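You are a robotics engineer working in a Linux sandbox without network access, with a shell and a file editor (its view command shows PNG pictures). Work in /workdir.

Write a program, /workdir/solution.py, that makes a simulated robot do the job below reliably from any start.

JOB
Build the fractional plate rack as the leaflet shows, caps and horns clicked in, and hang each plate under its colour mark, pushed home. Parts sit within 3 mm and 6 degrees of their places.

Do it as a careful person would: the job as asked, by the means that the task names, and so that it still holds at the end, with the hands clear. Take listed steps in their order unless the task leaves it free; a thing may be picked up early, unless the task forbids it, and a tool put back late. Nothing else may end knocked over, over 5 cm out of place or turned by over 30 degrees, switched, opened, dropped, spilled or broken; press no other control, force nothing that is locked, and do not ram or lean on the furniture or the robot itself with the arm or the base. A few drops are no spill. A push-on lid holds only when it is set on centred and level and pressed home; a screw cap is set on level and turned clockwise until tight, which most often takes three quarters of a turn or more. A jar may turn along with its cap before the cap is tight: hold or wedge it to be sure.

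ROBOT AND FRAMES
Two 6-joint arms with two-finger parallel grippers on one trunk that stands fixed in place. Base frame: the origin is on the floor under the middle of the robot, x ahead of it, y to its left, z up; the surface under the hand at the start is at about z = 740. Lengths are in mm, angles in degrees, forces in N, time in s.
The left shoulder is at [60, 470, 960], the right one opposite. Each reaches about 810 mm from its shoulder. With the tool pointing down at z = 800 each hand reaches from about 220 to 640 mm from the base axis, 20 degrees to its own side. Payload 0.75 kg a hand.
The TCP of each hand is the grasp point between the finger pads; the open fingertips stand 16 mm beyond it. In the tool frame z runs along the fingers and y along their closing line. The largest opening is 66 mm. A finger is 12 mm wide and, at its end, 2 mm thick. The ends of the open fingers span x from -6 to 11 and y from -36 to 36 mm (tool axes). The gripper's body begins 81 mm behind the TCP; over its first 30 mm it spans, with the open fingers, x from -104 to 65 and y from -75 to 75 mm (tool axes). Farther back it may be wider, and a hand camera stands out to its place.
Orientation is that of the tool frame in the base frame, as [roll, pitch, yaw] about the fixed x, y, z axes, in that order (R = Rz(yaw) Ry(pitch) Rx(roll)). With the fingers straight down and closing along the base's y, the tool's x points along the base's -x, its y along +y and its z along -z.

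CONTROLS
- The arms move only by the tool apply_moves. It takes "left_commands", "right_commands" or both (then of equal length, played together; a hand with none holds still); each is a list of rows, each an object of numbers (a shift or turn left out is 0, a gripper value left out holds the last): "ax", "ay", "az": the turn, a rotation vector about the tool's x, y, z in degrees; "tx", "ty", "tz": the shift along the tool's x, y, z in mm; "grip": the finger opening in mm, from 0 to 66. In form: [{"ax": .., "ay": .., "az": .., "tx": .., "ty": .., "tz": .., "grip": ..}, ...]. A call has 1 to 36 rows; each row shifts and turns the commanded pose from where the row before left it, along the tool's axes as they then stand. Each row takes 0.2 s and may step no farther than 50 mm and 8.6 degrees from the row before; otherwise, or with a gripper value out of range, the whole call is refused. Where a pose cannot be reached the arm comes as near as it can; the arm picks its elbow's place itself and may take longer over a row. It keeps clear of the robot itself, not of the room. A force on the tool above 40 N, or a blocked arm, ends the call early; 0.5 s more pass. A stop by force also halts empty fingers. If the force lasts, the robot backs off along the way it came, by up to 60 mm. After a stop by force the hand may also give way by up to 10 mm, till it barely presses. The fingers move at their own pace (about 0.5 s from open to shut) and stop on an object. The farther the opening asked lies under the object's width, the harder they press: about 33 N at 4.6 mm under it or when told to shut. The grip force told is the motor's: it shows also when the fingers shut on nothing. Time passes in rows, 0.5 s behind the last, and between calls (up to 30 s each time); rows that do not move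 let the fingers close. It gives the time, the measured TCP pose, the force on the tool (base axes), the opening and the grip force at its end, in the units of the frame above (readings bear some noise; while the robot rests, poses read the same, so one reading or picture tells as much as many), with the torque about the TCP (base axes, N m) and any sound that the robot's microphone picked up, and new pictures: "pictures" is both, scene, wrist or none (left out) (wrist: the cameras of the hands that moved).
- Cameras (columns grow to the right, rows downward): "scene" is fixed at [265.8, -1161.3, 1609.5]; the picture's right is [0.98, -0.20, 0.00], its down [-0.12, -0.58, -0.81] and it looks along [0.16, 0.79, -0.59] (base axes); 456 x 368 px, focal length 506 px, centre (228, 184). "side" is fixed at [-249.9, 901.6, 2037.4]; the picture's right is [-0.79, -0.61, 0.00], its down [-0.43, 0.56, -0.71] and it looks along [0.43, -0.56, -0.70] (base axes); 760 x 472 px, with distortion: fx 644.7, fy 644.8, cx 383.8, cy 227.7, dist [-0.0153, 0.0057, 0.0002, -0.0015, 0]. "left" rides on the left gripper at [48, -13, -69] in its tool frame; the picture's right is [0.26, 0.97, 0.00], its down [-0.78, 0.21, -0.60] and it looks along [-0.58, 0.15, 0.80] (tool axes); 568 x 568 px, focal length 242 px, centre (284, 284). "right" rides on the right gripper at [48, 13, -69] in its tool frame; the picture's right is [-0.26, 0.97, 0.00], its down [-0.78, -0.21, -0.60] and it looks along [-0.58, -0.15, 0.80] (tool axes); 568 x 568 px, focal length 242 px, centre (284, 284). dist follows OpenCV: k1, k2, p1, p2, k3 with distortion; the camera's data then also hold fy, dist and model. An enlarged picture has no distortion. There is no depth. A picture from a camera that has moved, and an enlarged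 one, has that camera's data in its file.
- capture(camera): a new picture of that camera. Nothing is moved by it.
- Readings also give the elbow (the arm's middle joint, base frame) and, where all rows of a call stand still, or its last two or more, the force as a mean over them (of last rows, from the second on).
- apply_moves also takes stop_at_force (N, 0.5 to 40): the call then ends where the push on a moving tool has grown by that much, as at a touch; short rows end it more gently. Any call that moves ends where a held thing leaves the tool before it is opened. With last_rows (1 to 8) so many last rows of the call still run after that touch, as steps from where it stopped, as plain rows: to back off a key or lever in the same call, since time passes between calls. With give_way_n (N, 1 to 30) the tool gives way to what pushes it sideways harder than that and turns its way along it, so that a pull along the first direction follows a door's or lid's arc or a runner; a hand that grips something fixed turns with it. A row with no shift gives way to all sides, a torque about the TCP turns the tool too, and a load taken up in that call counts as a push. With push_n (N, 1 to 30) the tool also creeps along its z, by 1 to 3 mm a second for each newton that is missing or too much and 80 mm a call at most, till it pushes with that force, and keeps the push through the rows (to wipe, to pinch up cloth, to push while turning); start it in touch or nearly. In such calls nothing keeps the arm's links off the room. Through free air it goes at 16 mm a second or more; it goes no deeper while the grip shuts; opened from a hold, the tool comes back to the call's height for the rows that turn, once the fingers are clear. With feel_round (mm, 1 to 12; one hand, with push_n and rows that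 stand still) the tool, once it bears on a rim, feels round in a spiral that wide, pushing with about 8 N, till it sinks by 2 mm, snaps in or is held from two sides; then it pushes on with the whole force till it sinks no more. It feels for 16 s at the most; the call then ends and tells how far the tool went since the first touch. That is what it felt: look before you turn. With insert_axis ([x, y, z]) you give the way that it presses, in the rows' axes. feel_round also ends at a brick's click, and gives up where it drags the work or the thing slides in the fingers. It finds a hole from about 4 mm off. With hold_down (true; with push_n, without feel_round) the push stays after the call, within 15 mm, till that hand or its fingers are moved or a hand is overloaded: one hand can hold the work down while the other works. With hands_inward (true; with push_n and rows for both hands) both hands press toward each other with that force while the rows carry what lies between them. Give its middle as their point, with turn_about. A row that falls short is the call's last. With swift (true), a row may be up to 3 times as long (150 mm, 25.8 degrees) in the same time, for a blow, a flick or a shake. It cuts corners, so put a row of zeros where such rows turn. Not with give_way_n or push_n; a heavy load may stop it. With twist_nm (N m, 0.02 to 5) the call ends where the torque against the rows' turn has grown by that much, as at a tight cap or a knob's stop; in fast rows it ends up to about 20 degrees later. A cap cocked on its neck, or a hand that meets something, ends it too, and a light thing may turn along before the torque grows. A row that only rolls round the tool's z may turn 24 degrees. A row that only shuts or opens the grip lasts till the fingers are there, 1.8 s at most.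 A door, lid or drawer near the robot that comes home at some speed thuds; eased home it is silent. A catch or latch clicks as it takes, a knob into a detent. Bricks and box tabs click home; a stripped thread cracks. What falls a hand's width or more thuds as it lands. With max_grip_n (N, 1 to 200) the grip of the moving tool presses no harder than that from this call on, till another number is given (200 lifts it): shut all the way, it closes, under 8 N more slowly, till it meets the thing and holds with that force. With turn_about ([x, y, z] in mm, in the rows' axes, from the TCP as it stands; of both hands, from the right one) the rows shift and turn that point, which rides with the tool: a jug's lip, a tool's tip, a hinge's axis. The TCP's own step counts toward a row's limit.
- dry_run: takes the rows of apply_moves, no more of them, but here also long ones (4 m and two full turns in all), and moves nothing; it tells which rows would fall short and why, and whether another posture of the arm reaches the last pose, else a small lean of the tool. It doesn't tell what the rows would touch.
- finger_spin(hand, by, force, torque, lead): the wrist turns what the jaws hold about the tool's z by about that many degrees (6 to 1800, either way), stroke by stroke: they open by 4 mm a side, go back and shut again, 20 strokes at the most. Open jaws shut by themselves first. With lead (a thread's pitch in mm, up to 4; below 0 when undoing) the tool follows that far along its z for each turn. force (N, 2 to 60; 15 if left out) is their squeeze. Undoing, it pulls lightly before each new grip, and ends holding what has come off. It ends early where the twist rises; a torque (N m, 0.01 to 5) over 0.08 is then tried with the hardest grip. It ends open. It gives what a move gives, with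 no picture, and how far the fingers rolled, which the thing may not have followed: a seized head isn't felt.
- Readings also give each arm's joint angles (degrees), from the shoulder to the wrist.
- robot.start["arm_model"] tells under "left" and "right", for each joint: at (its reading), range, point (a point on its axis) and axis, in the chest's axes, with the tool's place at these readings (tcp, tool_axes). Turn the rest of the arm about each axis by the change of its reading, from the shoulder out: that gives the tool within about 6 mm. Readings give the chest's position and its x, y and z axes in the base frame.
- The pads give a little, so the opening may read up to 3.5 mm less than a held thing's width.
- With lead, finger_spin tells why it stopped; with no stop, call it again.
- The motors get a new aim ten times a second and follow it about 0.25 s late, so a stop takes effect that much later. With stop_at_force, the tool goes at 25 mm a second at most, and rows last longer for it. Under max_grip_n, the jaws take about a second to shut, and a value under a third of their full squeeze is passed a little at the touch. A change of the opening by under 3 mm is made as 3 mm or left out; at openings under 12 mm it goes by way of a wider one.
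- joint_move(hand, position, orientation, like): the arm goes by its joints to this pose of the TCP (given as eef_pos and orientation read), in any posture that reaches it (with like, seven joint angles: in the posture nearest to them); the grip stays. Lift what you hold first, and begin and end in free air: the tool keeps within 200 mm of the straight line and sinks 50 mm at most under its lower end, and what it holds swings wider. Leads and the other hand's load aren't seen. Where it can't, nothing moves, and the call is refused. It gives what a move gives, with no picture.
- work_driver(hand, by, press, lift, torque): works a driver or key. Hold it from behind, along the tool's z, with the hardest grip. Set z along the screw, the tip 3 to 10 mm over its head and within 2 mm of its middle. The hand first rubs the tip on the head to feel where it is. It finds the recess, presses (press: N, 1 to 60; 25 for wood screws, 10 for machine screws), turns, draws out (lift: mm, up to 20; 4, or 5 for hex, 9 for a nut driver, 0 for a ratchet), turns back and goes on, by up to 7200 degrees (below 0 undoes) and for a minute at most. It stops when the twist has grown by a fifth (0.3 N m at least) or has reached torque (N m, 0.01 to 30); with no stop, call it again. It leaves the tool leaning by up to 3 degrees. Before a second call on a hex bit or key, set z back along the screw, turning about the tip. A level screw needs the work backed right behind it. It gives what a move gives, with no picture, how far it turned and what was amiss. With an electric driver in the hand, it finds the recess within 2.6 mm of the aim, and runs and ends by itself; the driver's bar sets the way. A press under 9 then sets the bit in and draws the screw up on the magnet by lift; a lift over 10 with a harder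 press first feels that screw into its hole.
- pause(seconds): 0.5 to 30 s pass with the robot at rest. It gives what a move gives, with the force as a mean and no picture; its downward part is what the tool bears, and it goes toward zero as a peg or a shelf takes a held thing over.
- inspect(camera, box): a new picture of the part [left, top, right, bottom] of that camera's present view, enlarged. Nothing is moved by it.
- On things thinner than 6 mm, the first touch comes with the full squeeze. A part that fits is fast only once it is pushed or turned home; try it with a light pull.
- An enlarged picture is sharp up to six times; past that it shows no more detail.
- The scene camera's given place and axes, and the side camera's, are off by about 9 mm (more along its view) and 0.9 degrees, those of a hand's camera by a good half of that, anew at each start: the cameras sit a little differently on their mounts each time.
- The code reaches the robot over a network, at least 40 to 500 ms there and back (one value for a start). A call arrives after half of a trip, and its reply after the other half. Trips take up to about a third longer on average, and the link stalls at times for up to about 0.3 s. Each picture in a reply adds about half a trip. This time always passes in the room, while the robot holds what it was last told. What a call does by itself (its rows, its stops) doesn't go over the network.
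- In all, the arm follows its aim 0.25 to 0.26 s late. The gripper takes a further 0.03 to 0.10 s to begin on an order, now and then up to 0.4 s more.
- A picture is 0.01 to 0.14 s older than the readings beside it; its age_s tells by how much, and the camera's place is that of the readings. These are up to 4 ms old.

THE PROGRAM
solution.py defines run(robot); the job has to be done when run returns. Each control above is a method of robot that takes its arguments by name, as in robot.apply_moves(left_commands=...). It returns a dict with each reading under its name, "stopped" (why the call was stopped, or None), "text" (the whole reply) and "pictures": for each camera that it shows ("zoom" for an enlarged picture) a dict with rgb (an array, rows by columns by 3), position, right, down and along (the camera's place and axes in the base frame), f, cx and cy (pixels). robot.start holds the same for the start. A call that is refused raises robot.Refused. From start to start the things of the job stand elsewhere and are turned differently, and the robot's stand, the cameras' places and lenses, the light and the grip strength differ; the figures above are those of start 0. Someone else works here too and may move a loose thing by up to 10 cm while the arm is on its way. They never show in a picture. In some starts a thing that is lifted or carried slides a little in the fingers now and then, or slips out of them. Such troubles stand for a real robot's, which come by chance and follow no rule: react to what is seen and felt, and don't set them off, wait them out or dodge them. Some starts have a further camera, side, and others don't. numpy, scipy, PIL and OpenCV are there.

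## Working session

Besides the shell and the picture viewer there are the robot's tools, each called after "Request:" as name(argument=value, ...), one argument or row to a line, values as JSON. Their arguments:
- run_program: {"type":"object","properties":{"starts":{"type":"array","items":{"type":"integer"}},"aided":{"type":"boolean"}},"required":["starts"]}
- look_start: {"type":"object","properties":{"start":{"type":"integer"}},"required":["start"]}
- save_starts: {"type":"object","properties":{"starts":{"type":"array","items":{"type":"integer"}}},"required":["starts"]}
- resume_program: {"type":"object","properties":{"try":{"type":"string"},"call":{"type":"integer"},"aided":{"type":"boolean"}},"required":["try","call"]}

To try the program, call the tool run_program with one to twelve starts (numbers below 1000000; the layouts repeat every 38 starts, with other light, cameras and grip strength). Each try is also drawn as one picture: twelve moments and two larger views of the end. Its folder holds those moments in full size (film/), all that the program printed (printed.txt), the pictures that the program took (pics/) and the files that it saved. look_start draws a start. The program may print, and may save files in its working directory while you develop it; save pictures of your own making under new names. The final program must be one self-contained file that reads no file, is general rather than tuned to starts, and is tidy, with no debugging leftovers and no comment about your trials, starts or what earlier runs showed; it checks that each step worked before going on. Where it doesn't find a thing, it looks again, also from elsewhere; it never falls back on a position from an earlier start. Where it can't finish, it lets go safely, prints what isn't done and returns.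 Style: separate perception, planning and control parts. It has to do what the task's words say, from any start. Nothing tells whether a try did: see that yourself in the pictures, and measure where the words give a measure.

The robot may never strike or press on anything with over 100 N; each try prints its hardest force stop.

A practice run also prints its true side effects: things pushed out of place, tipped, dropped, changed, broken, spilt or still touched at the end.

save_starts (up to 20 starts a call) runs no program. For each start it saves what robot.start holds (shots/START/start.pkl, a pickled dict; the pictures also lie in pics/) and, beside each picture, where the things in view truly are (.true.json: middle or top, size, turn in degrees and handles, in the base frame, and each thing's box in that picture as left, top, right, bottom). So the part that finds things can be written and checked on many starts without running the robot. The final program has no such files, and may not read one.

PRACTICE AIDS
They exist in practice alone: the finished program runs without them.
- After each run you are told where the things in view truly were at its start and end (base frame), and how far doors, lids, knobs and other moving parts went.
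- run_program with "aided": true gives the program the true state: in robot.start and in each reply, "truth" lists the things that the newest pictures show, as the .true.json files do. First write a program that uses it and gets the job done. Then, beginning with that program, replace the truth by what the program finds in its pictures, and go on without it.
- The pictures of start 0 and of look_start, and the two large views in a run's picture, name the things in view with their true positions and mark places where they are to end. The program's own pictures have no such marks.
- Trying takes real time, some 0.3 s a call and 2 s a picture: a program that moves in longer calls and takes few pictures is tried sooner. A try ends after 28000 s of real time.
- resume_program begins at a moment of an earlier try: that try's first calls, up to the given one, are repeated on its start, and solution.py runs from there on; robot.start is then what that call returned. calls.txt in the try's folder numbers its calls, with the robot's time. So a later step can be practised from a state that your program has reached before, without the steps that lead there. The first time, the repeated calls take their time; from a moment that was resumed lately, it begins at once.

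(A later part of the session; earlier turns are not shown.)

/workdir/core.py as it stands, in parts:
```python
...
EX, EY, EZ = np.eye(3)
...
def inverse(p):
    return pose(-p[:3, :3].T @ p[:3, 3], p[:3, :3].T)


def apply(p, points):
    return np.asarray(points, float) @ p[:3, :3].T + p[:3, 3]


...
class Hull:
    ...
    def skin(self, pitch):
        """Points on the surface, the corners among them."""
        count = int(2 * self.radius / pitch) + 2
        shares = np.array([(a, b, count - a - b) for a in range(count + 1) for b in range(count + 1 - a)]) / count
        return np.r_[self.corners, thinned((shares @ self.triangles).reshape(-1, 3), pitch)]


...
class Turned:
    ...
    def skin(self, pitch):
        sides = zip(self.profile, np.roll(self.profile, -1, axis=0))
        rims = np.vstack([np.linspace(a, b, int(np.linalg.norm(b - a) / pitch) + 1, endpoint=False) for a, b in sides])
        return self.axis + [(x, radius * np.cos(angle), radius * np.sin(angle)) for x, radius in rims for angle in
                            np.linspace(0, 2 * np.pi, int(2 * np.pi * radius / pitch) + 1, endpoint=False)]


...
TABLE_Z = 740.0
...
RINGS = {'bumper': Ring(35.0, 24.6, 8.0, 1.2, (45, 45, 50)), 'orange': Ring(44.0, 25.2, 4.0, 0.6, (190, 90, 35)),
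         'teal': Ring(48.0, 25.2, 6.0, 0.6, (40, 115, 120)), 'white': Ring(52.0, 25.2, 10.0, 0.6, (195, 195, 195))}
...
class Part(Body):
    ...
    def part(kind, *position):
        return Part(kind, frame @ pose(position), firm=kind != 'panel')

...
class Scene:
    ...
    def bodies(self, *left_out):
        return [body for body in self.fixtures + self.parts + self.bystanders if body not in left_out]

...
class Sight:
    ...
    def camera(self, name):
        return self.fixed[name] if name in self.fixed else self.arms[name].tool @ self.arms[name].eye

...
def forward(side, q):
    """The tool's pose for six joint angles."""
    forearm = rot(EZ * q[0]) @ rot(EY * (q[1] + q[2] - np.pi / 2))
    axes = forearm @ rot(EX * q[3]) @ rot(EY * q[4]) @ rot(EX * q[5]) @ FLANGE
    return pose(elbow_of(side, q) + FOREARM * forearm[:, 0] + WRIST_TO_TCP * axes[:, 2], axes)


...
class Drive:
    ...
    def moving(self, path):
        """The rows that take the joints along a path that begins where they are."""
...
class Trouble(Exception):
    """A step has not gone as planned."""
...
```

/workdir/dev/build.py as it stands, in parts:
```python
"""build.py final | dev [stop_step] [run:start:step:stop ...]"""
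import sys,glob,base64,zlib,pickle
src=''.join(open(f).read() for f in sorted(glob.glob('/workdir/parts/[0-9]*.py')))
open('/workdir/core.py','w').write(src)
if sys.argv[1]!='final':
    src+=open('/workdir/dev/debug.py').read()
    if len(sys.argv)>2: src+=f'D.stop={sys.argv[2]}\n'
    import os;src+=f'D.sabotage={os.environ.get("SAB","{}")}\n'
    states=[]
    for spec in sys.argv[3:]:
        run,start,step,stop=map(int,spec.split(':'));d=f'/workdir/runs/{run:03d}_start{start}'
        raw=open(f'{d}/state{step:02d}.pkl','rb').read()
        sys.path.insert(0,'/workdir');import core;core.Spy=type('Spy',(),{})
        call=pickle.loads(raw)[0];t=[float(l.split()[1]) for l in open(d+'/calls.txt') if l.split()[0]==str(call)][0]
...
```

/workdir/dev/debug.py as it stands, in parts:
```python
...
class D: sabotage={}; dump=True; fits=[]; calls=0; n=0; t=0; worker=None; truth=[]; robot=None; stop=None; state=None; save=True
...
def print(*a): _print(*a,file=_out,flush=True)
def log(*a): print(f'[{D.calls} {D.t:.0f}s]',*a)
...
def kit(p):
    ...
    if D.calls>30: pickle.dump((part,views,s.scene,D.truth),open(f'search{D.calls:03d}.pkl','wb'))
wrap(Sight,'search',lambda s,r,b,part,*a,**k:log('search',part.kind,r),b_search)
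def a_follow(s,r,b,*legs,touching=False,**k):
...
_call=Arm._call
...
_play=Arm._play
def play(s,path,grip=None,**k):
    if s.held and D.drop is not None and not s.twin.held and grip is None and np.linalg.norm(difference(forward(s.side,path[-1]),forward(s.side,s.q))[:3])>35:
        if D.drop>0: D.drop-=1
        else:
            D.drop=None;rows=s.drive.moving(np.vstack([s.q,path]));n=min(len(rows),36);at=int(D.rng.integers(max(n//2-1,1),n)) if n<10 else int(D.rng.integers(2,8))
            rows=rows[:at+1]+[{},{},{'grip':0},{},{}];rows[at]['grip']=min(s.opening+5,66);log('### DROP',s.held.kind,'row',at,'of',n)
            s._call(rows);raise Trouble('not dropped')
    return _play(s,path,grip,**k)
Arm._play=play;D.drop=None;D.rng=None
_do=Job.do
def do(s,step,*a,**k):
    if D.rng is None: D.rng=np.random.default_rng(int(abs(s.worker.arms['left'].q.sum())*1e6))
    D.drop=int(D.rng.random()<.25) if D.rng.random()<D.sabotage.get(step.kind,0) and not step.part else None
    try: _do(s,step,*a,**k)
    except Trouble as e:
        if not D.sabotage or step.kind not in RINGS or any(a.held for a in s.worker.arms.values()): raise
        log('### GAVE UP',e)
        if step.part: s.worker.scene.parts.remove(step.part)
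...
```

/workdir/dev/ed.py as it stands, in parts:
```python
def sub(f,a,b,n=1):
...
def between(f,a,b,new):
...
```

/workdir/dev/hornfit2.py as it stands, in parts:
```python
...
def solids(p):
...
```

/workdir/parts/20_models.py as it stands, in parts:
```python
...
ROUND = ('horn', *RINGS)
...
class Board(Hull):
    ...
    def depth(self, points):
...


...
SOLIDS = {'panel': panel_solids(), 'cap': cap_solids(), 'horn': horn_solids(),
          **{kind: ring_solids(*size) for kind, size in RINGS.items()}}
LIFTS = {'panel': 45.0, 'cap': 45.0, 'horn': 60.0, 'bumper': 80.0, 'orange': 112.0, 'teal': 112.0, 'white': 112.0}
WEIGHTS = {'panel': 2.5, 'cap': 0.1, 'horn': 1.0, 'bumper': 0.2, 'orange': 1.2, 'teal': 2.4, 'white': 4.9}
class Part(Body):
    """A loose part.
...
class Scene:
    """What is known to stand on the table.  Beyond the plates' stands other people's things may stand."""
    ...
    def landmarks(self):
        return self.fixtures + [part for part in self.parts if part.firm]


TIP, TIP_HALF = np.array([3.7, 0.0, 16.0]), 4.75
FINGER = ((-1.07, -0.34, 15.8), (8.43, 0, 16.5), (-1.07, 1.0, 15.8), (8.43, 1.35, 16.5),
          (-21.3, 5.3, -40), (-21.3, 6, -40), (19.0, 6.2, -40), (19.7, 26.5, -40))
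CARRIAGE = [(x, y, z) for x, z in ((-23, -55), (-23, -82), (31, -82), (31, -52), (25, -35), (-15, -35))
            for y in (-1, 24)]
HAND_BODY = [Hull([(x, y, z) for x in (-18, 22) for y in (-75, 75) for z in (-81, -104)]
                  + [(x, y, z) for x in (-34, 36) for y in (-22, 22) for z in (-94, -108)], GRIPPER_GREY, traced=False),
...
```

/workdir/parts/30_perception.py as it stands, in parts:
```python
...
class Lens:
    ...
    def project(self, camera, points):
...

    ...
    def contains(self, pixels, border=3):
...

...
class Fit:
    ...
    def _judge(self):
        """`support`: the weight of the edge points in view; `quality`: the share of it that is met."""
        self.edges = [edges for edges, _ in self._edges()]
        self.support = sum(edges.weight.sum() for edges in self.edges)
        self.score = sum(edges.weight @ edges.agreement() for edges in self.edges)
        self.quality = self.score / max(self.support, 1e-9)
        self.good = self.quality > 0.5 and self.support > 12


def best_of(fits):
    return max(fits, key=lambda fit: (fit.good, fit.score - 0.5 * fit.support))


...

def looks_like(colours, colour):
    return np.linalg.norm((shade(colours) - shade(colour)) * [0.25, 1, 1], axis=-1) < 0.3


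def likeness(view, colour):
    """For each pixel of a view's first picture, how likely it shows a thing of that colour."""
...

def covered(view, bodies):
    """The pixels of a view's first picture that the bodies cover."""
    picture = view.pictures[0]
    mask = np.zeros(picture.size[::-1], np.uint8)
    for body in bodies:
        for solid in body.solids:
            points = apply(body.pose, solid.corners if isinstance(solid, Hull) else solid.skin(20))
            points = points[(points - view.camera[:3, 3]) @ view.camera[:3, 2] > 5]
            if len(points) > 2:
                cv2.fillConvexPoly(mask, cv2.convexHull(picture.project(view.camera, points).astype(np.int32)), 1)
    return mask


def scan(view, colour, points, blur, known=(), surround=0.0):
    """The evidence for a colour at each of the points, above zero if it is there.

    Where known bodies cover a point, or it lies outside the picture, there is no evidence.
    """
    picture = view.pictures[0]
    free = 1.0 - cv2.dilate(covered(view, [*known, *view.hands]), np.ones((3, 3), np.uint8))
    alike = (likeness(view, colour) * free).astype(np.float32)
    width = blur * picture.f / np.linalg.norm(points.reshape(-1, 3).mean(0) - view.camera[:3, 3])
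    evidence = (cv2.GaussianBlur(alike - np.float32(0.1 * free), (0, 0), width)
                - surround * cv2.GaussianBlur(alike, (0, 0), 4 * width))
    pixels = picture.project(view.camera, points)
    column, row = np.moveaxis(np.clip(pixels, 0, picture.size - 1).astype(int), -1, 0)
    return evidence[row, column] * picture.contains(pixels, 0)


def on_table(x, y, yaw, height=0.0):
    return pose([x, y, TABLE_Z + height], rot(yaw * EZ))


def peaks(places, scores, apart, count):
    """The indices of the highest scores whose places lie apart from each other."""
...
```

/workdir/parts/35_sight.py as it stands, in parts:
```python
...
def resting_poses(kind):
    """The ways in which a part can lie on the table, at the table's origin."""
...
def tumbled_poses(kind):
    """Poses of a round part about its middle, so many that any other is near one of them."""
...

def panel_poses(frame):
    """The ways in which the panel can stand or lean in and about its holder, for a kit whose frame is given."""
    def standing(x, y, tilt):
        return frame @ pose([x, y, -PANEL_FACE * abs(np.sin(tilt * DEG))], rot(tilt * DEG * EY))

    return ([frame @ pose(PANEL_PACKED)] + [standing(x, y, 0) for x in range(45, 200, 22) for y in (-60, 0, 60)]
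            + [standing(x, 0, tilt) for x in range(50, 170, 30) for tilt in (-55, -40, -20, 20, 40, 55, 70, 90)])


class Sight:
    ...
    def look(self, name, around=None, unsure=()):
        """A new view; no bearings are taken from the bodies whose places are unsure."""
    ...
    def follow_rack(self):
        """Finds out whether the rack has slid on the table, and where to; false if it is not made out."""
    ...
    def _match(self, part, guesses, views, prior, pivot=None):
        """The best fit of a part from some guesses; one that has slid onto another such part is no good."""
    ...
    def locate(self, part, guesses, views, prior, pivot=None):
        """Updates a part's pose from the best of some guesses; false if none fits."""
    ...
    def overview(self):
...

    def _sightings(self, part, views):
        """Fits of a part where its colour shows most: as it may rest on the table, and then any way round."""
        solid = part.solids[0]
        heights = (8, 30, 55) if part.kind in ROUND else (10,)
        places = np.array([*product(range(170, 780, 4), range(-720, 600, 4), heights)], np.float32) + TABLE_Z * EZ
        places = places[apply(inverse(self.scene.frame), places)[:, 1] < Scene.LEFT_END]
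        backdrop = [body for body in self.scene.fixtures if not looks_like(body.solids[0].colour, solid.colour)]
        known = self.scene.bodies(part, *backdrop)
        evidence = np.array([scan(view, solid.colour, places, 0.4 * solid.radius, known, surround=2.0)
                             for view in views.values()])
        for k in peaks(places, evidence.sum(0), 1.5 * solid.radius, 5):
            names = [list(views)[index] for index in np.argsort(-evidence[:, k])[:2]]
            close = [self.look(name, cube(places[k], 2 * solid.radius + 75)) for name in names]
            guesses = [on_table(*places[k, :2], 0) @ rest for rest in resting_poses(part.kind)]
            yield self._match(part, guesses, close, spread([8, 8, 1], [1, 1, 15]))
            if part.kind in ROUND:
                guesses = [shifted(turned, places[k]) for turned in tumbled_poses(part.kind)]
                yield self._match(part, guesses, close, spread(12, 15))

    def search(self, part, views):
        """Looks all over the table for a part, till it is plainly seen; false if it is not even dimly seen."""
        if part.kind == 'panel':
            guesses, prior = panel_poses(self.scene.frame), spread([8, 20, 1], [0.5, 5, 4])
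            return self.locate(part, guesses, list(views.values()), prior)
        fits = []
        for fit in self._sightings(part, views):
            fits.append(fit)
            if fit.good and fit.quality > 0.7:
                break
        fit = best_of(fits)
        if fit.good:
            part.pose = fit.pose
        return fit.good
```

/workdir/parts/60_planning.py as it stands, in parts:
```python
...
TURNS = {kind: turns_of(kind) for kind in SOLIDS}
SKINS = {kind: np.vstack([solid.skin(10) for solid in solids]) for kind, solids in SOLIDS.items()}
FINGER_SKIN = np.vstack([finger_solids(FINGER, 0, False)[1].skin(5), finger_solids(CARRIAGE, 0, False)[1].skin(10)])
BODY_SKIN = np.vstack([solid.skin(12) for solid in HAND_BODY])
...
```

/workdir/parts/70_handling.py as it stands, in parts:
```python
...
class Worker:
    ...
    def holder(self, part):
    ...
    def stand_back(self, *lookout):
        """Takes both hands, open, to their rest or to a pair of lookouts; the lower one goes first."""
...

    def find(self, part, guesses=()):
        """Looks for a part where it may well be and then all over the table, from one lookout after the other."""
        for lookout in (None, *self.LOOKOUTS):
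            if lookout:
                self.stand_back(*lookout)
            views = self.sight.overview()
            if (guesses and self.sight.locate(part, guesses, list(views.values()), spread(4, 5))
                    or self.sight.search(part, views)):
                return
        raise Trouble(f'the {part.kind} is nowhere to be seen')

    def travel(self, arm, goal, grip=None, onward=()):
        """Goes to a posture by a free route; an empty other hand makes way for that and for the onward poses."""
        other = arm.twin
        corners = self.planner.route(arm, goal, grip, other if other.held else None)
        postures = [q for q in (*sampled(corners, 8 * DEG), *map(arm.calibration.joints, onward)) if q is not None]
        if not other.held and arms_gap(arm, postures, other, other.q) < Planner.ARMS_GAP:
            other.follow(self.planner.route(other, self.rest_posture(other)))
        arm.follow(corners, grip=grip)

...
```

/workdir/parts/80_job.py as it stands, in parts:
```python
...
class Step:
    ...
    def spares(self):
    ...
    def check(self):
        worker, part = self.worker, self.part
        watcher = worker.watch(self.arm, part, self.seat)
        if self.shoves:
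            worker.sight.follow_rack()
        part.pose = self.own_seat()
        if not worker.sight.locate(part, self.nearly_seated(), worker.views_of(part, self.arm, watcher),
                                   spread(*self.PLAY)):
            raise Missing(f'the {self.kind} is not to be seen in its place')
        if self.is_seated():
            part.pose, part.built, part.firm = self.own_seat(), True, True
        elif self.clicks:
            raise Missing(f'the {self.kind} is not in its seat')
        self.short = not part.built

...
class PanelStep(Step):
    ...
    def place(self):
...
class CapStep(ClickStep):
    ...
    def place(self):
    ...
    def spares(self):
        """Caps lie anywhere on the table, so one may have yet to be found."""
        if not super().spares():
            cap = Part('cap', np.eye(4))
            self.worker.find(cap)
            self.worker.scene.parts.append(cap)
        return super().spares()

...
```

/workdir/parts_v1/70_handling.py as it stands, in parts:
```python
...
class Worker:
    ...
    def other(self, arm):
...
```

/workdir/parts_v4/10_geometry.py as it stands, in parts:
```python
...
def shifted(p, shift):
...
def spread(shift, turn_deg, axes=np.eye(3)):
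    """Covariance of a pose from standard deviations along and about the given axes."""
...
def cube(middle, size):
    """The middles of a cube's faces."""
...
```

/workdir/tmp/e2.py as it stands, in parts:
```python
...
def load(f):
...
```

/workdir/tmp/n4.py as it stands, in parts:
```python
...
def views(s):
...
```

```bash
cd /workdir && dev/lg 35 738 790 10 | grep -E 'meas teal|search|grasp' | cut -c1-150 | head -40; echo; for s in 0 3; do dev/lg 35 180 360 $s | grep -E 'meas horn|search horn' | grep -v BAD | cut -c1-120 | grep -B1 -A0 search | grep meas; done
```

```text
738 search for teal [([-247, -482, 3], -161.0, 0), ([-19, -2, 66], -89.0, 91), ([-24, 377, 73], -90.0, 62), ([-13, -2, 66], -89.0, 91)]
740 meas teal q0.06/61 d[0.1 1.1 0. 0. -0. 0.] at [280.7 -336.6 3.] ax[0.0, 0.0, -1.0] err [293.7 -334.6 -63.] yaw -89.0 tilt 91 BAD
740 meas teal q0.45/41 d[5. -6.2 24.8 -23. -3. 4.7] at [285.5 -343.9 32.8] ax[-0.22, 0.04, -0.97] err [298.5 -341.9 -33.2] yaw -89.0 tilt 91 BAD
742 meas teal q0.00/0 d[0. 0. 0. 0. 0. 0.] at [288.3 -229.7 3.] ax[0.0, 0.0, -1.0] err [301.3 -227.7 -63.] yaw -89.0 tilt 91 BAD
742 meas teal q0.00/0 d[0. 0. 0. 0. 0. 0.] at [288.3 -229.7 55.] ax[1.0, 0.0, 0.0] err [301.3 -227.7 -11.] yaw -89.0 tilt 91 BAD
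744 meas teal q0.07/140 d[0.3 -6.3 0.1 0.1 0. -0.] at [164.8 -328.3 3.1] ax[-0.0, 0.0, -1.0] err [177.8 -326.3 -62.9] yaw -89.0 tilt 91 BAD
744 meas teal q0.41/215 d[2.6 15.7 -0.3 -0.9 -0. -8.5] at [167. -306.3 7.7] ax[-0.15, -0.99, 0.02] err [180. -304.3 -58.3] yaw -89.0 tilt 91 BAD
746 meas teal q0.00/0 d[0. 0. 0. 0. 0. 0.] at [288.1 -153.7 3.] ax[0.0, 0.0, -1.0] err [301.1 -151.7 -63.] yaw -89.0 tilt 91 BAD
746 meas teal q0.00/0 d[0. 0. 0. 0. 0. 0.] at [288.1 -153.7 55.] ax[1.0, 0.0, 0.0] err [301.1 -151.7 -11.] yaw -89.0 tilt 91 BAD
748 meas teal q0.00/0 d[0. 0. 0. 0. 0. 0.] at [216.3 -241.8 3.] ax[0.0, 0.0, -1.0] err [229.3 -239.8 -63.] yaw -89.0 tilt 91 BAD
748 meas teal q0.00/0 d[0. 0. 0. 0. 0. 0.] at [216.3 -241.8 55.] ax[1.0, 0.0, 0.0] err [229.3 -239.8 -11.] yaw -89.0 tilt 91 BAD
748 search teal False
757 search for teal [([-247, -482, 3], -161.0, 0), ([-19, -2, 66], -89.0, 91), ([-24, 377, 73], -90.0, 62), ([-13, -2, 66], -89.0, 91)]
759 meas teal q0.00/0 d[0. 0. 0. 0. 0. 0.] at [272. -97.7 3.] ax[0.0, 0.0, -1.0] err [285. -95.7 -63.] yaw -89.0 tilt 91 BAD
759 meas teal q0.52/29 d[3.3 -2.7 4.2 8. 7.3 -4.7] at [275.3 -100.4 59.2] ax[-0.6, 0.16, -0.78] err [288.3 -98.4 -6.8] yaw -89.0 tilt 91 
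761 meas teal q0.00/0 d[0. 0. 0. 0. 0. 0.] at [263.8 -25.7 3.] ax[0.0, 0.0, -1.0] err [276.8 -23.7 -63.] yaw -89.0 tilt 91 BAD
761 meas teal q0.00/0 d[0. 0. 0. 0. 0. 0.] at [263.8 -25.7 55.] ax[1.0, 0.0, 0.0] err [276.8 -23.7 -11.] yaw -89.0 tilt 91 BAD
763 meas teal q0.00/0 d[0. 0. 0. 0. 0. 0.] at [284.2 -169.7 3.] ax[0.0, 0.0, -1.0] err [297.2 -167.7 -63.] yaw -89.0 tilt 91 BAD
763 meas teal q0.00/0 d[0. 0. 0. 0. 0. 0.] at [284.2 -169.7 55.] ax[1.0, 0.0, 0.0] err [297.2 -167.7 -11.] yaw -89.0 tilt 91 BAD
765 meas teal q0.00/0 d[0. 0. 0. 0. 0. 0.] at [255.7 46.2 3.] ax[0.0, 0.0, -1.0] err [268.7 48.2 -63.] yaw -89.0 tilt 91 BAD
765 meas teal q0.00/0 d[0. 0. 0. 0. 0. 0.] at [255.7 46.2 55.] ax[1.0, 0.0, 0.0] err [268.7 48.2 -11.] yaw -89.0 tilt 91 BAD
767 meas teal q0.00/0 d[0. 0. 0. 0. 0. 0.] at [236.3 -225.8 3.] ax[0.0, 0.0, -1.0] err [249.3 -223.8 -63.] yaw -89.0 tilt 91 BAD
767 meas teal q0.57/1 d[0. 0. 0. 0. 0. 0.] at [236.3 -225.8 55.] ax[0.0, 0.0, -1.0] err [249.3 -223.8 -11.] yaw -89.0 tilt 91 BAD
767 search teal True
767 grasp teal 7.3 left w22.8 q[-32 23 133 117 43 5] z[0.8 0.2 -0.6]
770 meas teal q0.41/260 d[0.3 2.8 0.8 0.2 -0.5 7.7] at [-19.8 376.3 64.7] ax[0.85, 0.19, -0.49] err [4.2 -0.7 -8.3] yaw -90.0 tilt 62 BAD
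777 meas teal q0.81/440 d[-2.8 4.9 7.9 0.2 -1.2 0.1] at [-23. 378.4 71.8] ax[0.88, 0.08, -0.48] err [1. 1.4 -1.2] yaw -90.0 tilt 62 
777 grasp teal 7.1 left w22.8 q[-26 17 136 121 35 -22] z[0.8 0.2 -0.6]
779 meas teal q0.81/271 d[-0.1 0. 0.1 -0. 0.1 0.] at [-23. 378.4 72.] ax[0.87, 0.08, -0.48] err [1. 1.4 -1.] yaw -90.0 tilt 62 
781 meas teal q0.84/328 d[-0.1 0.1 -0.1 -0. -0. -0.] at [-23.2 378.5 71.9] ax[0.88, 0.08, -0.48] err [0.8 1.5 -1.1] yaw -90.0 tilt 62 
786 meas teal q0.79/308 d[0.6 0.1 0.5 0.9 0.2 0.4] at [-116.4 -37. 203.6] ax[0.31, -0.18, -0.94] err [0.6 1. 1.6] yaw -8.0 tilt 20 
786 grasp teal 1.1 right w6.0 q[30 40 75 76 80 -31] z[-0.4 0.8 -0.3]
788 meas teal q0.78/130 d[0. 2.7 -2.1 -0.1 -0.2 -0.6] at [-116.9 -35.1 202.4] ax[0.31, -0.18, -0.93] err [0.1 2.9 0.4] yaw -8.0 tilt 20 
790 meas teal q0.65/220 d[-0.1 0.7 -1.2 -0.3 0.4 -0.4] at [-116.9 -37.4 203.4] ax[0.3, -0.19, -0.94] err [0.1 1.6 1.4] yaw -8.0 tilt 20 

196 meas horn q0.63/49 d[-5.5 3.4 2.1 9.9 -6.7 -6.4] at [34.2 -54.7 57.1] ax[0.68, 0.33, 0.65] 
209 meas horn q0.76/253 d[-2.2 4. 0.2 -0.1 -0.1 14.2] at [73.7 -154. 23.9] ax[0.7, -0.72, 0.0] 
271 meas horn q0.56/94 d[17.2 -1. 5. 0.1 -20.1 -0.1] at [120.7 41.1 13.] ax[0.94, -0.0, 0.34] 
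288 meas horn q0.68/126 d[-3.6 -15.3 2.5 -17. 1.6 25.4] at [43.9 38.6 57.5] ax[-0.83, 0.0, -0.56] 
309 meas horn q0.65/74 d[-18.4 -14.2 -7.7 -12.6 7.2 4.2] at [269.2 32.1 47.3] ax[-0.42, -0.87, 0.25] 
325 meas horn q0.66/74 d[-18.7 -13.8 -7.2 -12.5 7.2 4.2] at [268.8 32.5 47.8] ax[-0.42, -0.87, 0.25] 
341 meas horn q0.58/69 d[-14.1 -2. -0.1 -12.9 7.2 2.9] at [273.4 32.2 54.9] ax[-0.44, -0.86, 0.26] 
357 meas horn q0.68/60 d[-17.5 -15.1 -8.3 -12.8 7.2 3.5] at [270. 31.2 46.7] ax[-0.43, -0.87, 0.25] 
231 meas horn q0.82/313 d[5.4 1.5 -0.7 0. -1. -0.3] at [-32.3 113.3 67.6] ax[1.0, 0.0, 0.02] 
264 meas horn q0.78/64 d[-12.7 -2.9 0.1 -1. 0. -0.1] at [-192.1 -607.6 23.8] ax[0.0, -1.0, 0.02] 
279 meas horn q0.58/74 d[-31.5 -0.7 -11.4 -0.1 -22.1 -0.5] at [71.4 -68.7 -3.4] ax[-0.93, 0.0, -0.38] 
295 meas horn q0.56/74 d[-31.8 -3.4 -10. 0.2 7.9 -0.2] at [71.1 -67.4 -2.] ax[-0.93, 0.0, -0.38] 
311 meas horn q0.58/74 d[-31.7 -3.2 -10.2 0.1 7.8 -0.2] at [71.2 -67.1 -2.2] ax[-0.93, 0.0, -0.38] 
327 meas horn q0.56/74 d[-31.9 -3.6 -9.9 0.1 7.9 -0.2] at [71. -67.5 -1.9] ax[-0.93, 0.0, -0.38] 
343 meas horn q0.58/74 d[-31.8 -3.5 -10. 0.1 7.9 -0.2] at [71.1 -67.4 -2.] ax[-0.93, 0.0, -0.38] 
```

```bash
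cd /workdir && cat > tmp/e.py <<'EOF'
from ed import *
between('parts/30_perception.py','def scan(','def on_table','''def scan(view, colour, points, blur):
    """The evidence for a colour at each of the points, above zero if it is there and zero where they are not seen."""
    picture = view.pictures[0]
    width = blur * picture.f / np.linalg.norm(points.reshape(-1, 3).mean(0) - view.camera[:3, 3])
    evidence = cv2.GaussianBlur((likeness(view, colour) - 0.1) * uncovered(view), (0, 0), width)
    pixels = picture.project(view.camera, points)
    column, row = np.moveaxis(np.clip(pixels, 0, picture.size - 1).astype(int), -1, 0)
    return evidence[row, column] * picture.contains(pixels, 0)


def blots(view, colour, shapes, known):
    """For each (height, bore, radius) and each place of the search grid, how well such a patch of a colour shows."""
    picture, free = view.pictures[0], uncovered(view, known)
    alike, layers = likeness(view, colour) * free, []
    for height, bore, radius in shapes:
        pixels = (picture.project(view.camera, SEARCH_GRID + height * EZ) - 0.5).astype(np.float32)
        seen, found = (cv2.remap(image, pixels, None, cv2.INTER_LINEAR) for image in (free, alike))
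        far = np.hypot(*np.mgrid[-24:25, -24:25]) * SEARCH_PITCH
        inside, around = (bore <= far) & (far <= radius), (far < bore - 8) | (abs(far - radius - 25) < 13)
        layers.append(cv2.filter2D(found - 0.15 * seen, -1, inside / inside.sum())
                      - cv2.filter2D(found, -1, 1.5 * around / around.sum()))
    return np.array(layers)


''')
between('parts/30_perception.py','def covered(','def scan(','''def uncovered(view, bodies=()):
    """One for the pixels of a view's first picture that neither the hands nor some bodies cover, else zero."""
    picture = view.pictures[0]
    mask = np.ones(picture.size[::-1], np.float32)
    for body in (*bodies, *view.hands):
        for solid in body.solids:
            points = apply(body.pose, solid.corners if isinstance(solid, Hull) else solid.skin(20))
            points = points[(points - view.camera[:3, 3]) @ view.camera[:3, 2] > 5]
            if len(points) > 2:
                cv2.fillConvexPoly(mask, cv2.convexHull(picture.project(view.camera, points).astype(np.int32)), 0)
    return cv2.erode(mask, np.ones((3, 3), np.uint8))


''')
sub('parts/30_perception.py','''

def looks_like''','''SEARCH_PITCH = 4
SEARCH_GRID = np.array([[(x, y, TABLE_Z) for y in range(-760, 620, SEARCH_PITCH)] for x in range(150, 800, SEARCH_PITCH)])


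def looks_like''')
EOF
./py tmp/e.py && ./py dev/build.py final; grep -n "covered(" parts/*; ls runs/*/search*.pkl | wc -l; cat > tmp/t2.py <<'EOF'
from g import *
import glob
def shapes_of(kind):
    if kind=='cap': return [(9,0,12)]
    if kind=='horn': return [(24,0,22),(50,0,22)]
    r=RINGS[kind];return [(r.thickness/2,r.bore,r.radius),(30,0,0.6*r.radius),(60,0,0.6*r.radius)]
for f in sorted(glob.glob('runs/03[2-5]*/search*.pkl')):
    try: part,views,scene,truth=pickle.load(open(f,'rb'))
    except Exception as e: print(f,'ERR',repr(e)[:50]);continue
    if part.kind=='panel': continue
    solid=part.solids[0]
    backdrop=[b for b in scene.fixtures if not looks_like(b.solids[0].colour,solid.colour)]
    known=scene.bodies(part,*backdrop);sh=shapes_of(part.kind)
    E=np.array([blots(v,solid.colour,sh,known) for v in views.values()]).reshape(len(views),-1)
    P=np.vstack([(SEARCH_GRID+h*EZ).reshape(-1,3) for h,_,_ in sh]);F=inverse(scene.frame)
    S=E.sum(0)*(apply(F,P)[:,1]<460)
    T=[np.array(t['centre']) for t in truth if part.kind in t['name']]
    T=[t for t in T if min([np.linalg.norm(t-p.position) for p in scene.parts if p.kind==part.kind and p is not part]+[99])>12]
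    print(f[5:],part.kind,[apply(F,t).round().astype(int).tolist() for t in T],'|',*[f"{apply(F,P[k]).round().astype(int).tolist()}{S[k]:.2f}{'*' if any(np.linalg.norm(P[k]-t)<35 for t in T) else ''}".replace(' ','') for k in peaks(P,S,1.5*solid.radius,4)])
EOF
./py tmp/t2.py
```

```text
parts/30_perception.py:285:def uncovered(view, bodies=()):
parts/30_perception.py:302:    evidence = cv2.GaussianBlur((likeness(view, colour) - 0.1) * uncovered(view), (0, 0), width)
parts/30_perception.py:310:    picture, free = view.pictures[0], uncovered(view, known)
38
032_start10/search176.pkl horn [] | [-116,1,24]1.34 [-340,-275,50]0.21 [-172,-163,50]0.20 [-36,-346,24]0.18
032_start34/search187.pkl horn [] | [33,-412,24]0.77 [-339,376,24]0.43 [121,-584,24]0.33 [-339,140,24]0.31
035_start0/search125.pkl horn [] | [108,-242,24]0.96 [-53,162,50]0.43 [63,142,24]0.42 [-145,214,50]0.34
035_start0/search135.pkl horn [] | [164,-294,24]1.06 [72,-274,24]0.32 [52,34,50]0.27 [72,-378,24]0.26
035_start0/search147.pkl horn [] | [84,-170,24]0.87 [60,-294,24]0.44 [-61,162,50]0.39 [51,98,24]0.35
035_start0/search188.pkl horn [] | [56,-194,50]0.50 [-9,310,24]0.25 [63,98,50]0.22 [-41,162,50]0.20
035_start0/search207.pkl horn [] | [80,-162,24]1.00 [-9,306,24]0.28 [171,450,50]0.17 [51,170,50]0.16
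035_start0/search261.pkl horn [] | [51,134,50]0.49 [55,190,24]0.25 [103,50,24]0.12 [-17,314,24]0.08
035_start0/search280.pkl horn [] | [88,-54,24]0.26 [68,14,50]0.15 [187,426,24]0.15 [-5,310,24]0.14
035_start0/search299.pkl horn [] | [47,210,24]0.28 [187,430,24]0.27 [55,322,24]0.08 [-5,314,24]0.07
035_start0/search315.pkl horn [] | [47,210,24]0.27 [187,430,24]0.26 [-41,206,50]0.08 [47,318,24]0.07
035_start0/search331.pkl horn [] | [47,210,24]0.28 [187,430,24]0.26 [-41,206,50]0.08 [-340,-447,50]0.06
035_start0/search347.pkl horn [] | [47,210,24]0.27 [187,430,24]0.26 [-41,206,50]0.08 [55,322,24]0.08
035_start0/search363.pkl horn [] | [47,210,24]0.27 [187,430,24]0.25 [-41,206,50]0.07 [55,322,24]0.07
035_start10/search085.pkl cap [[-127, -228, 7]] | [-128,-223,9]2.02* [260,-214,9]0.00 [57,-630,9]0.00 [220,-250,9]0.00
035_start10/search397.pkl bumper [[57, -270, 9]] | [56,-186,60]0.34 [72,-230,30]0.29 [-25,322,60]0.23 [147,458,60]0.15
035_start10/search426.pkl bumper [[57, -270, 9]] | [72,-246,30]0.55 [56,-202,60]0.35 [-79,-339,60]0.30 [-67,-382,30]0.25
035_start10/search647.pkl teal [[-25, 369, 73]] | [7,358,3]0.23 [-33,382,60]0.20* [272,-14,60]0.00 [300,-126,30]0.00
035_start10/search738.pkl teal [[-246, -491, 3]] | [-13,406,60]0.01 [260,-14,30]0.00 [308,-74,30]0.00 [288,-214,60]0.00
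035_start10/search757.pkl teal [[-246, -491, 3]] | [-247,-483,3]0.20* [-17,402,60]0.01 [300,-214,3]0.00 [228,-214,60]0.00
035_start2/search158.pkl cap [[-29, -268, 7]] | [-23,-269,9]1.32* [245,-96,9]0.00 [245,-144,9]0.00 [261,-272,9]0.00
035_start2/search265.pkl horn [] | [62,-332,24]0.56 [37,-272,50]0.37 [48,176,50]0.26 [65,-180,24]0.22
035_start2/search328.pkl horn [] | [85,-256,24]0.43 [-36,199,50]0.23 [179,-640,50]0.18 [40,212,24]0.18
035_start2/search347.pkl horn [] | [81,-228,24]0.48 [-32,203,50]0.18 [-92,171,50]0.17 [-112,91,50]0.14
035_start2/search495.pkl bumper [[-18, 111, 46]] | [-80,147,60]0.21 [303,-631,30]0.20 [179,-648,60]0.18 [-64,195,30]0.18
035_start2/search511.pkl bumper [[-18, 111, 46]] | [-78,-393,30]0.30 [139,-648,60]0.12 [97,-8,60]0.09 [44,204,30]0.06
035_start3/search240.pkl horn [] | [-342,159,24]0.25 [-46,188,50]0.18 [-343,383,24]0.17 [-340,-509,24]0.16
035_start3/search256.pkl horn [] | [-341,11,50]0.40 [-341,-109,24]0.33 [-340,-509,24]0.24 [-342,247,24]0.21
035_start3/search273.pkl horn [] | [-340,-453,24]0.34 [-343,455,24]0.20 [-34,320,50]0.09 [-46,192,50]0.07
035_start3/search289.pkl horn [] | [-340,-453,24]0.34 [-343,455,24]0.19 [-34,320,50]0.09 [-46,192,50]0.07
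035_start3/search305.pkl horn [] | [-340,-453,24]0.33 [-343,455,24]0.21 [-34,320,50]0.09 [-46,192,50]0.07
035_start3/search321.pkl horn [] | [-340,-453,24]0.34 [-343,455,24]0.20 [-34,320,50]0.09 [-46,192,50]0.07
035_start3/search337.pkl horn [] | [-340,-453,24]0.34 [-343,455,24]0.20 [-34,320,50]0.09 [-46,192,50]0.07
035_start3/search353.pkl horn [] | [-340,-453,24]0.34 [-343,455,24]0.20 [-34,320,50]0.09 [-46,192,50]0.07
```

```bash
cd /workdir && cat > tmp/e.py <<'EOF'
from ed import *
sub('parts/30_perception.py',"SEARCH_GRID = np.array([[(x, y, TABLE_Z) for y in range(-760, 620, SEARCH_PITCH)] for x in range(150, 800, SEARCH_PITCH)])",
"SEARCH_GRID = np.array([[(x, y, TABLE_Z) for y in range(-740, 600, SEARCH_PITCH)]\n                        for x in range(170, 820, SEARCH_PITCH)])")
sub('parts/35_sight.py','''def panel_poses(frame):''','''def patches(kind):
    """The (height, bore, radius) of the patches of colour that a part makes when it lies, stands or leans."""
    if kind in RINGS:
        radius, bore, thickness = RINGS[kind][:3]
        return [(thickness / 2, bore, radius), (30, 0, 0.6 * radius), (60, 0, 0.6 * radius)]
    return [(24, 0, 22), (50, 0, 22)] if kind == 'horn' else [(9, 0, 12)]


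def panel_poses(frame):''')
between('parts/35_sight.py','    def _sightings',None,'''    def _sightings(self, part, views):
        """Fits of a part where its colour shows most: as it may rest on the table, and then any way round."""
        solid, shapes = part.solids[0], patches(part.kind)
        places = np.vstack([(SEARCH_GRID + height * EZ).reshape(-1, 3) for height, _, _ in shapes])
        backdrop = [body for body in self.scene.fixtures if not looks_like(body.solids[0].colour, solid.colour)]
        known = self.scene.bodies(part, *backdrop)
        evidence = np.array([blots(view, solid.colour, shapes, known).ravel() for view in views.values()])
        evidence *= apply(inverse(self.scene.frame), places)[:, 1] < Scene.LEFT_END
        for k in peaks(places, evidence.sum(0), 1.5 * solid.radius, 5):
            if evidence[:, k].sum() < 0.02:
                return
            names = [list(views)[index] for index in np.argsort(-evidence[:, k])[:2]]
            close = [self.look(name, cube(places[k], 2 * solid.radius + 75)) for name in names]
            guesses = [on_table(*places[k, :2], 0) @ rest for rest in resting_poses(part.kind)]
            yield self._match(part, guesses, close, spread([8, 8, 1], [1, 1, 15]))
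            if part.kind in ROUND:
                guesses = [shifted(turned, places[k]) for turned in tumbled_poses(part.kind)]
                yield self._match(part, guesses, close, spread(12, 15))

    def search(self, part, views):
        """Looks all over the table for a part, till it is plainly seen; gives the fits that may be true."""
        if part.kind == 'panel':
            sightings = [self._match(part, panel_poses(self.scene.frame), list(views.values()),
                                     spread([8, 20, 1], [0.5, 5, 4]))]
        else:
            sightings = self._sightings(part, views)
        fits = []
        for fit in sightings:
            if fit.good and self.scene.has_room(part.at(fit.pose)):
                fits.append(fit)
                if fit.plain:
                    break
        return fits
''')
sub('parts/30_perception.py','''        self.good = self.quality > 0.5 and self.support > 12
''','''        self.good = self.quality > 0.5 and self.support > 12
        self.plain = self.score - 0.6 * self.support > 5
''')
sub('parts/20_models.py','''        return self.fixtures + [part for part in self.parts if part.firm]
''','''        return self.fixtures + [part for part in self.parts if part.firm]

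    def has_room(self, part):
        """Whether a part can lie where it does without reaching far into the table or into what stands fast."""
        points = apply(part.pose, SKINS[part.kind])
        depths = [solid.depth(apply(inverse(body.pose), points)).max()
                  for body in self.fixtures + self.bystanders for solid in body.solids]
        return max(TABLE_Z - points[:, 2].min(), *depths) < 12
''')
sub('parts/60_planning.py',"SKINS = {kind: np.vstack([solid.skin(10) for solid in solids]) for kind, solids in SOLIDS.items()}\n","")
sub('parts/20_models.py',"LIFTS = {","SKINS = {kind: np.vstack([solid.skin(10) for solid in solids]) for kind, solids in SOLIDS.items()}\nLIFTS = {")
between('parts/70_handling.py','    def find(self','    def travel(','''    def find(self, part, guesses=()):
        """Looks for a part where it may well be and then all over the table, from one lookout after the other."""
        fits = []
        for lookout in (None, *self.LOOKOUTS):
            if lookout:
                self.stand_back(*lookout)
            views = self.sight.overview()
            if guesses and self.sight.locate(part, guesses, list(views.values()), spread(4, 5)):
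                return
            fits += self.sight.search(part, views)
            if any(fit.plain for fit in fits):
                break
        if not fits:
            raise Trouble(f'the {part.kind} is nowhere to be seen')
        part.pose = best_of(fits).pose

''')
sub('parts/30_perception.py',"key=lambda fit: (fit.good, fit.score - 0.5 * fit.support))","key=lambda fit: (fit.good, fit.good and fit.plain, fit.score - 0.5 * fit.support))")
sub('parts/80_job.py','''            cap = Part('cap', np.eye(4))
            if worker.sight.search(cap, views):
                worker.scene.parts.append(cap)
''','''            fits = worker.sight.search(Part('cap', np.eye(4)), views)
            worker.scene.parts += [Part('cap', best_of(fits).pose)] if fits else []
''')
sub('parts/80_job.py','''        part = None''','''        part = None''') if 0 else None
sub('parts/80_job.py','''        worker, part = self.worker, self.part
        worker.sight.follow_rack()
        if part and not worker.holder(part):
''','''        worker, part = self.worker, self.part
        worker.sight.follow_rack()
        if not part:
            for spare in self.spares():
                worker.find(spare)
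        elif not worker.holder(part):
''')
between('dev/debug.py','def play(','Arm._play=play','''def play(s,path,grip=None,**k):
    if s.held and D.drop is not None and not s.twin.held and grip is None:
        if s.held is not D.dropping[0] or s is not D.dropping[1]: D.dropping=(s.held,s,forward(s.side,s.q)[:3,3])
        far=np.array([np.linalg.norm(forward(s.side,q)[:3,3]-D.dropping[2]) for q in path])
        if (far>D.drop).any() and not (D.late and D.first in (None,s)):
            at=int((far>D.drop).argmax());log('### DROP',s.held.kind,'after',round(far[at]),'row',at,'of',len(path));D.drop=None
            rows=s.drive.moving(np.vstack([s.q,path[:at+1]]))+[{'grip':min(s.opening+5,66)},{},{},{},{},{'grip':0},{},{},{},{}]
            s._call(rows);raise Trouble('not dropped')
        D.first=D.first or s
    return _play(s,path,grip,**k)
''')
between('dev/debug.py','    D.drop=int(','    try: _do','''    D.drop=D.rng.uniform(25,85) if D.rng.random()<D.sabotage.get(step.kind,0) and not step.part else None
    D.dropping=(None,None,None);D.first=None;D.late=step.kind=='horn' and len(step.place.sides)==1 and step.place.sides[0]=='left'
''')
sub('dev/debug.py',"log('search',part.kind,r)","log('search',part.kind,[(round(f.quality,2),round(f.support),kit(f.pose)[:3,3].round().tolist()) for f in r])")
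EOF
./py tmp/e.py; grep -n "def at\|def depth\|def skin" -A6 parts/10_geometry.py | head -70; dev/lg 34 0 30 4 | grep -E 'meas (panel|cap)' | head -5;  for s in 9 6 14; do dev/lg 34 0 24 $s | grep -E 'meas (panel|cap)' | cut -c1-40| head -3; done; dev/lg 32 0 24 34 | grep -E 'meas (panel|cap)' | cut -c1-40| head -3
```

```text
166:    def depth(self, points):
167-        """How deep points lie inside the solid; negative outside."""
168-        return -(points @ self.planes[:, :3].T + self.planes[:, 3]).max(-1)
169-
170:    def skin(self, pitch):
171-        """Points on the surface, the corners among them."""
172-        count = int(2 * self.radius / pitch) + 2
173-        shares = np.array([(a, b, count - a - b) for a in range(count + 1) for b in range(count + 1 - a)]) / count
174-        return np.r_[self.corners, thinned((shares @ self.triangles).reshape(-1, 3), pitch)]
175-
176-
--
243:    def depth(self, points):
244-        points = points - self.axis
245-        x, r = points[..., 0], np.hypot(points[..., 1], points[..., 2])
246-        return np.max([np.min([x - low, high - x, outer - r, r - inner if inner else outer + 0 * r], axis=0)
247-                       for low, high, inner, outer in self.cores] or [0 * x - np.inf], axis=0)
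248-
249:    def skin(self, pitch):
250-        sides = zip(self.profile, np.roll(self.profile, -1, axis=0))
251-        rims = np.vstack([np.linspace(a, b, int(np.linalg.norm(b - a) / pitch) + 1, endpoint=False) for a, b in sides])
252-        return self.axis + [(x, radius * np.cos(angle), radius * np.sin(angle)) for x, radius in rims for angle in
253-                            np.linspace(0, 2 * np.pi, int(2 * np.pi * radius / pitch) + 1, endpoint=False)]
254-
255-
--
262:    def at(self, where):
263-        return Body(self.kind, self.solids, where)
264-
265-    @property
266-    def position(self):
267-        return self.pose[:3, 3]
14 meas panel q0.83/306 d[-8. 34.5 -0.2 -0. -0.7 3.2] at [132.1 34.5 5.4] r[-2. 69.3 2.8] err [-0.2 0.1 0.] yaw -87.0 tilt 20 
20 meas cap q0.88/226 d[-0.1 0.8 -0.4 -0.2 -0.4 -17.2] at [-91.1 -268.1 10.6] r[-0.6 0.2 132.6] err [-0.1 -1.2 0.1] yaw -137.0 tilt 0 
22 meas cap q0.84/158 d[1. -4.1 0.1 -0.2 0. -10.8] at [153.8 -325.7 11.1] r[-0.1 0.2 109.] err [-0.2 0.2 0.6] yaw -161.0 tilt 0 
24 meas panel q0.60/195 d[-3.6 -3.3 -0.7 0.1 0.4 0.5] at [128.5 31.2 4.7] r[-2.2 69.7 3.3] err [-3.7 -2.8 -1.] yaw -87.0 tilt 20 
26 meas panel q0.61/199 d[-0.3 -0.1 -0.4 0. -0.2 -0.1] at [128.2 31.1 4.4] r[-2.1 69.6 3.2] err [-4. -3. -1.2] yaw -87.0 tilt 20 
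14 meas panel q0.75/263 d[16.1 1.6 0.1 0
20 meas cap q0.88/221 d[0.2 1.1 1.3 -0.1
22 meas cap q0.84/206 d[3.2 3.7 2.2 -0.3
14 meas panel q0.71/235 d[1.1 0.7 0.2 -0
20 meas cap q0.84/153 d[2. -0.5 -0.3 -0.
22 meas cap q0.88/150 d[-1. 1.6 0. -0.4 
14 meas panel q0.72/297 d[0.5 0.8 0.1 0.
20 meas cap q0.91/170 d[-0.7 0.2 -0.3 -0
22 meas cap q0.89/183 d[-1.3 1.9 -0.4 -0
14 meas panel q0.78/293 d[0.9 1. 0.5 0. 
20 meas cap q0.88/169 d[-0.2 -0.6 0.3 -0
22 meas cap q0.82/172 d[0.4 0.8 0.2 -0. 
```

```bash
cd /workdir && cat > tmp/e.py <<'EOF'
from ed import *
sub('parts/30_perception.py',"key=lambda fit: (fit.good, fit.good and fit.plain, fit.score - 0.5 * fit.support))","key=lambda fit: (fit.good, fit.score - 0.5 * fit.support))")
sub('parts/30_perception.py',"self.plain = self.score - 0.6 * self.support > 5","self.plain = self.quality > 0.7 and self.support > 30")
between('parts/35_sight.py','    def search(',None,'''    def search(self, part, views):
        """Looks all over the table for a part, till it is plainly seen; gives the fits that may be true."""
        if part.kind == 'panel':
            guesses, prior = panel_poses(self.scene.frame), spread([8, 20, 1], [0.5, 5, 4])
            return [fit for fit in [self._match(part, guesses, list(views.values()), prior)] if fit.good]
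        fits = []
        for fit in self._sightings(part, views):
            if fit.good and self.scene.has_room(part.at(fit.pose)):
                if fit.plain:
                    return [fit]
                fits.append(fit)
        return fits
''')
sub('parts/70_handling.py','''            fits += self.sight.search(part, views)
            if any(fit.plain for fit in fits):
                break
        if not fits:
            raise Trouble(f'the {part.kind} is nowhere to be seen')
        part.pose = best_of(fits).pose
''','''            fits += self.sight.search(part, views)
            if fits and fits[-1].plain:
                fits = fits[-1:]
                break
        if not fits:
            raise Trouble(f'the {part.kind} is nowhere to be seen')
        part.pose = best_of(fits).pose
''')
sub('parts/80_job.py','''            worker.scene.parts += [Part('cap', best_of(fits).pose)] if fits else []
''','''            worker.scene.parts += [Part('cap', fit.pose) for fit in fits if fit.plain]
''')
EOF
./py tmp/e.py; ls runs/032_start2/state09.pkl runs/032_start6/state09.pkl runs/032_start23/state09.pkl; SAB="dict(bumper=1,orange=1,teal=1,white=1)" ./py dev/build.py dev 19 32:2:6:19 32:6:6:19 32:23:6:19
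```

```text
runs/032_start2/state09.pkl
runs/032_start23/state09.pkl
runs/032_start6/state09.pkl
runs/032_start2 resume at call 228 437.6
runs/032_start6 resume at call 240 535.3
runs/032_start23 resume at call 236 376.9
```

Request:
resume_program(
  try="032_start2",
  call=228,
  aided=true,
)

```text
start 2: the program ran to its end; ended at 1739 s after 762 calls; force stops 0; side effects: none; picture: runs/037_start2/film.png
truly, at the start (base frame, mm): plywood back panel middle [595.0, -20.0, 796.0], turned -90.0 degrees; rubber bumper middle [415.0, -412.0, 779.0], turned -90.0 degrees; orange eighth-kilo plate middle [415.0, 243.0, 788.0], turned -90.0 degrees; orange eighth-kilo plate middle [487.0, 243.0, 788.0], turned -90.0 degrees; orange eighth-kilo plate middle [451.0, 363.0, 788.0], turned -90.0 degrees; orange eighth-kilo plate middle [523.0, 363.0, 788.0], turned -90.0 degrees; rubber bumper middle [451.0, -412.0, 779.0], turned -90.0 degrees; teal quarter-kilo plate middle [451.0, 242.0, 792.0], turned -90.0 degrees; teal quarter-kilo plate middle [559.0, 242.0, 792.0], turned -90.0 degrees; teal quarter-kilo plate middle [415.0, 362.0, 792.0], turned -90.0 degrees; teal quarter-kilo plate middle [559.0, 362.0, 792.0], turned -90.0 degrees; rubber bumper middle [487.0, -411.0, 779.0], turned -90.0 degrees; white half-kilo plate middle [523.0, 242.0, 796.0], turned -90.0 degrees; white half-kilo plate middle [487.0, 362.0, 796.0], turned -90.0 degrees; channel cap middle [327.0, -202.0, 747.0], turned 48.0 degrees; channel cap middle [484.0, -283.0, 747.0], turned 16.0 degrees
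truly, at the end (base frame, mm): plywood back panel middle [490.0, -19.0, 802.0], turned -90.0 degrees; rubber bumper middle [480.0, 93.0, 807.0], turned -90.0 degrees; orange eighth-kilo plate middle [474.0, 93.0, 806.0], turned -90.0 degrees; orange eighth-kilo plate middle [463.0, 93.0, 806.0], turned -90.0 degrees; orange eighth-kilo plate middle [470.0, 93.0, 806.0], turned -90.0 degrees; orange eighth-kilo plate middle [467.0, 93.0, 806.0], turned -90.0 degrees; rubber bumper middle [480.0, -19.0, 807.0], turned -90.0 degrees; teal quarter-kilo plate middle [461.0, -19.0, 806.0], turned -90.0 degrees; teal quarter-kilo plate middle [467.0, -19.0, 806.0], turned -90.0 degrees; teal quarter-kilo plate middle [473.0, -19.0, 806.0], turned -90.0 degrees; teal quarter-kilo plate middle [646.0, 361.0, 743.0], turned -81.0 degrees; rubber bumper middle [480.0, -131.0, 807.0], turned -90.0 degrees; white half-kilo plate middle [471.0, -131.0, 806.0], turned -91.0 degrees; white half-kilo plate middle [462.0, -131.0, 806.0], turned -91.0 degrees; channel cap middle [490.0, -187.0, 850.0], turned 90.0 degrees; channel cap middle [490.0, 147.0, 850.0], turned 89.0 degrees
CRASH AttributeError("'NoneType' object has no attribute 'built' and no __dict__ for setting new attributes") 990
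```

Request:
resume_program(
  try="032_start6",
  call=240,
  aided=true,
)

```text
start 6: the program ran to its end; ended at 1831 s after 1015 calls; force stops 0; side effects: none; picture: runs/038_start6/film.png
truly, at the start (base frame, mm): plywood back panel middle [595.0, -20.0, 796.0], turned -90.0 degrees; rubber bumper middle [415.0, -412.0, 779.0], turned -90.0 degrees; orange eighth-kilo plate middle [415.0, 243.0, 788.0], turned -90.0 degrees; orange eighth-kilo plate middle [487.0, 243.0, 788.0], turned -90.0 degrees; orange eighth-kilo plate middle [451.0, 363.0, 788.0], turned -90.0 degrees; orange eighth-kilo plate middle [523.0, 363.0, 788.0], turned -90.0 degrees; rubber bumper middle [451.0, -412.0, 779.0], turned -90.0 degrees; teal quarter-kilo plate middle [451.0, 242.0, 792.0], turned -90.0 degrees; teal quarter-kilo plate middle [559.0, 242.0, 792.0], turned -90.0 degrees; teal quarter-kilo plate middle [415.0, 362.0, 792.0], turned -90.0 degrees; teal quarter-kilo plate middle [559.0, 362.0, 792.0], turned -90.0 degrees; rubber bumper middle [487.0, -412.0, 779.0], turned -90.0 degrees; white half-kilo plate middle [523.0, 242.0, 796.0], turned -90.0 degrees; white half-kilo plate middle [487.0, 362.0, 796.0], turned -90.0 degrees; channel cap middle [686.0, -204.0, 747.0], turned -134.0 degrees; channel cap middle [535.0, -505.0, 747.0], turned 17.0 degrees
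truly, at the end (base frame, mm): plywood back panel middle [490.0, -19.0, 802.0], turned -90.0 degrees; rubber bumper middle [480.0, 93.0, 807.0], turned -89.0 degrees; orange eighth-kilo plate middle [445.0, 242.0, 787.0], turned -92.0 degrees; orange eighth-kilo plate middle [474.0, 93.0, 806.0], turned -90.0 degrees; orange eighth-kilo plate middle [470.0, 93.0, 806.0], turned -90.0 degrees; orange eighth-kilo plate middle [466.0, 93.0, 806.0], turned -91.0 degrees; rubber bumper middle [480.0, -131.0, 807.0], turned -90.0 degrees; teal quarter-kilo plate middle [454.0, 242.0, 792.0], turned -90.0 degrees; teal quarter-kilo plate middle [461.0, -19.0, 806.0], turned -90.0 degrees; teal quarter-kilo plate middle [473.0, -19.0, 806.0], turned -90.0 degrees; teal quarter-kilo plate middle [467.0, -20.0, 806.0], turned -90.0 degrees; rubber bumper middle [480.0, -19.0, 807.0], turned 94.0 degrees; white half-kilo plate middle [471.0, -132.0, 806.0], turned -91.0 degrees; white half-kilo plate middle [461.0, -131.0, 806.0], turned -91.0 degrees; channel cap middle [490.0, -187.0, 850.0], turned -91.0 degrees; channel cap middle [490.0, 147.0, 850.0], turned 89.0 degrees
CRASH ValueError('min() iterable argument is empty') 1255
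```

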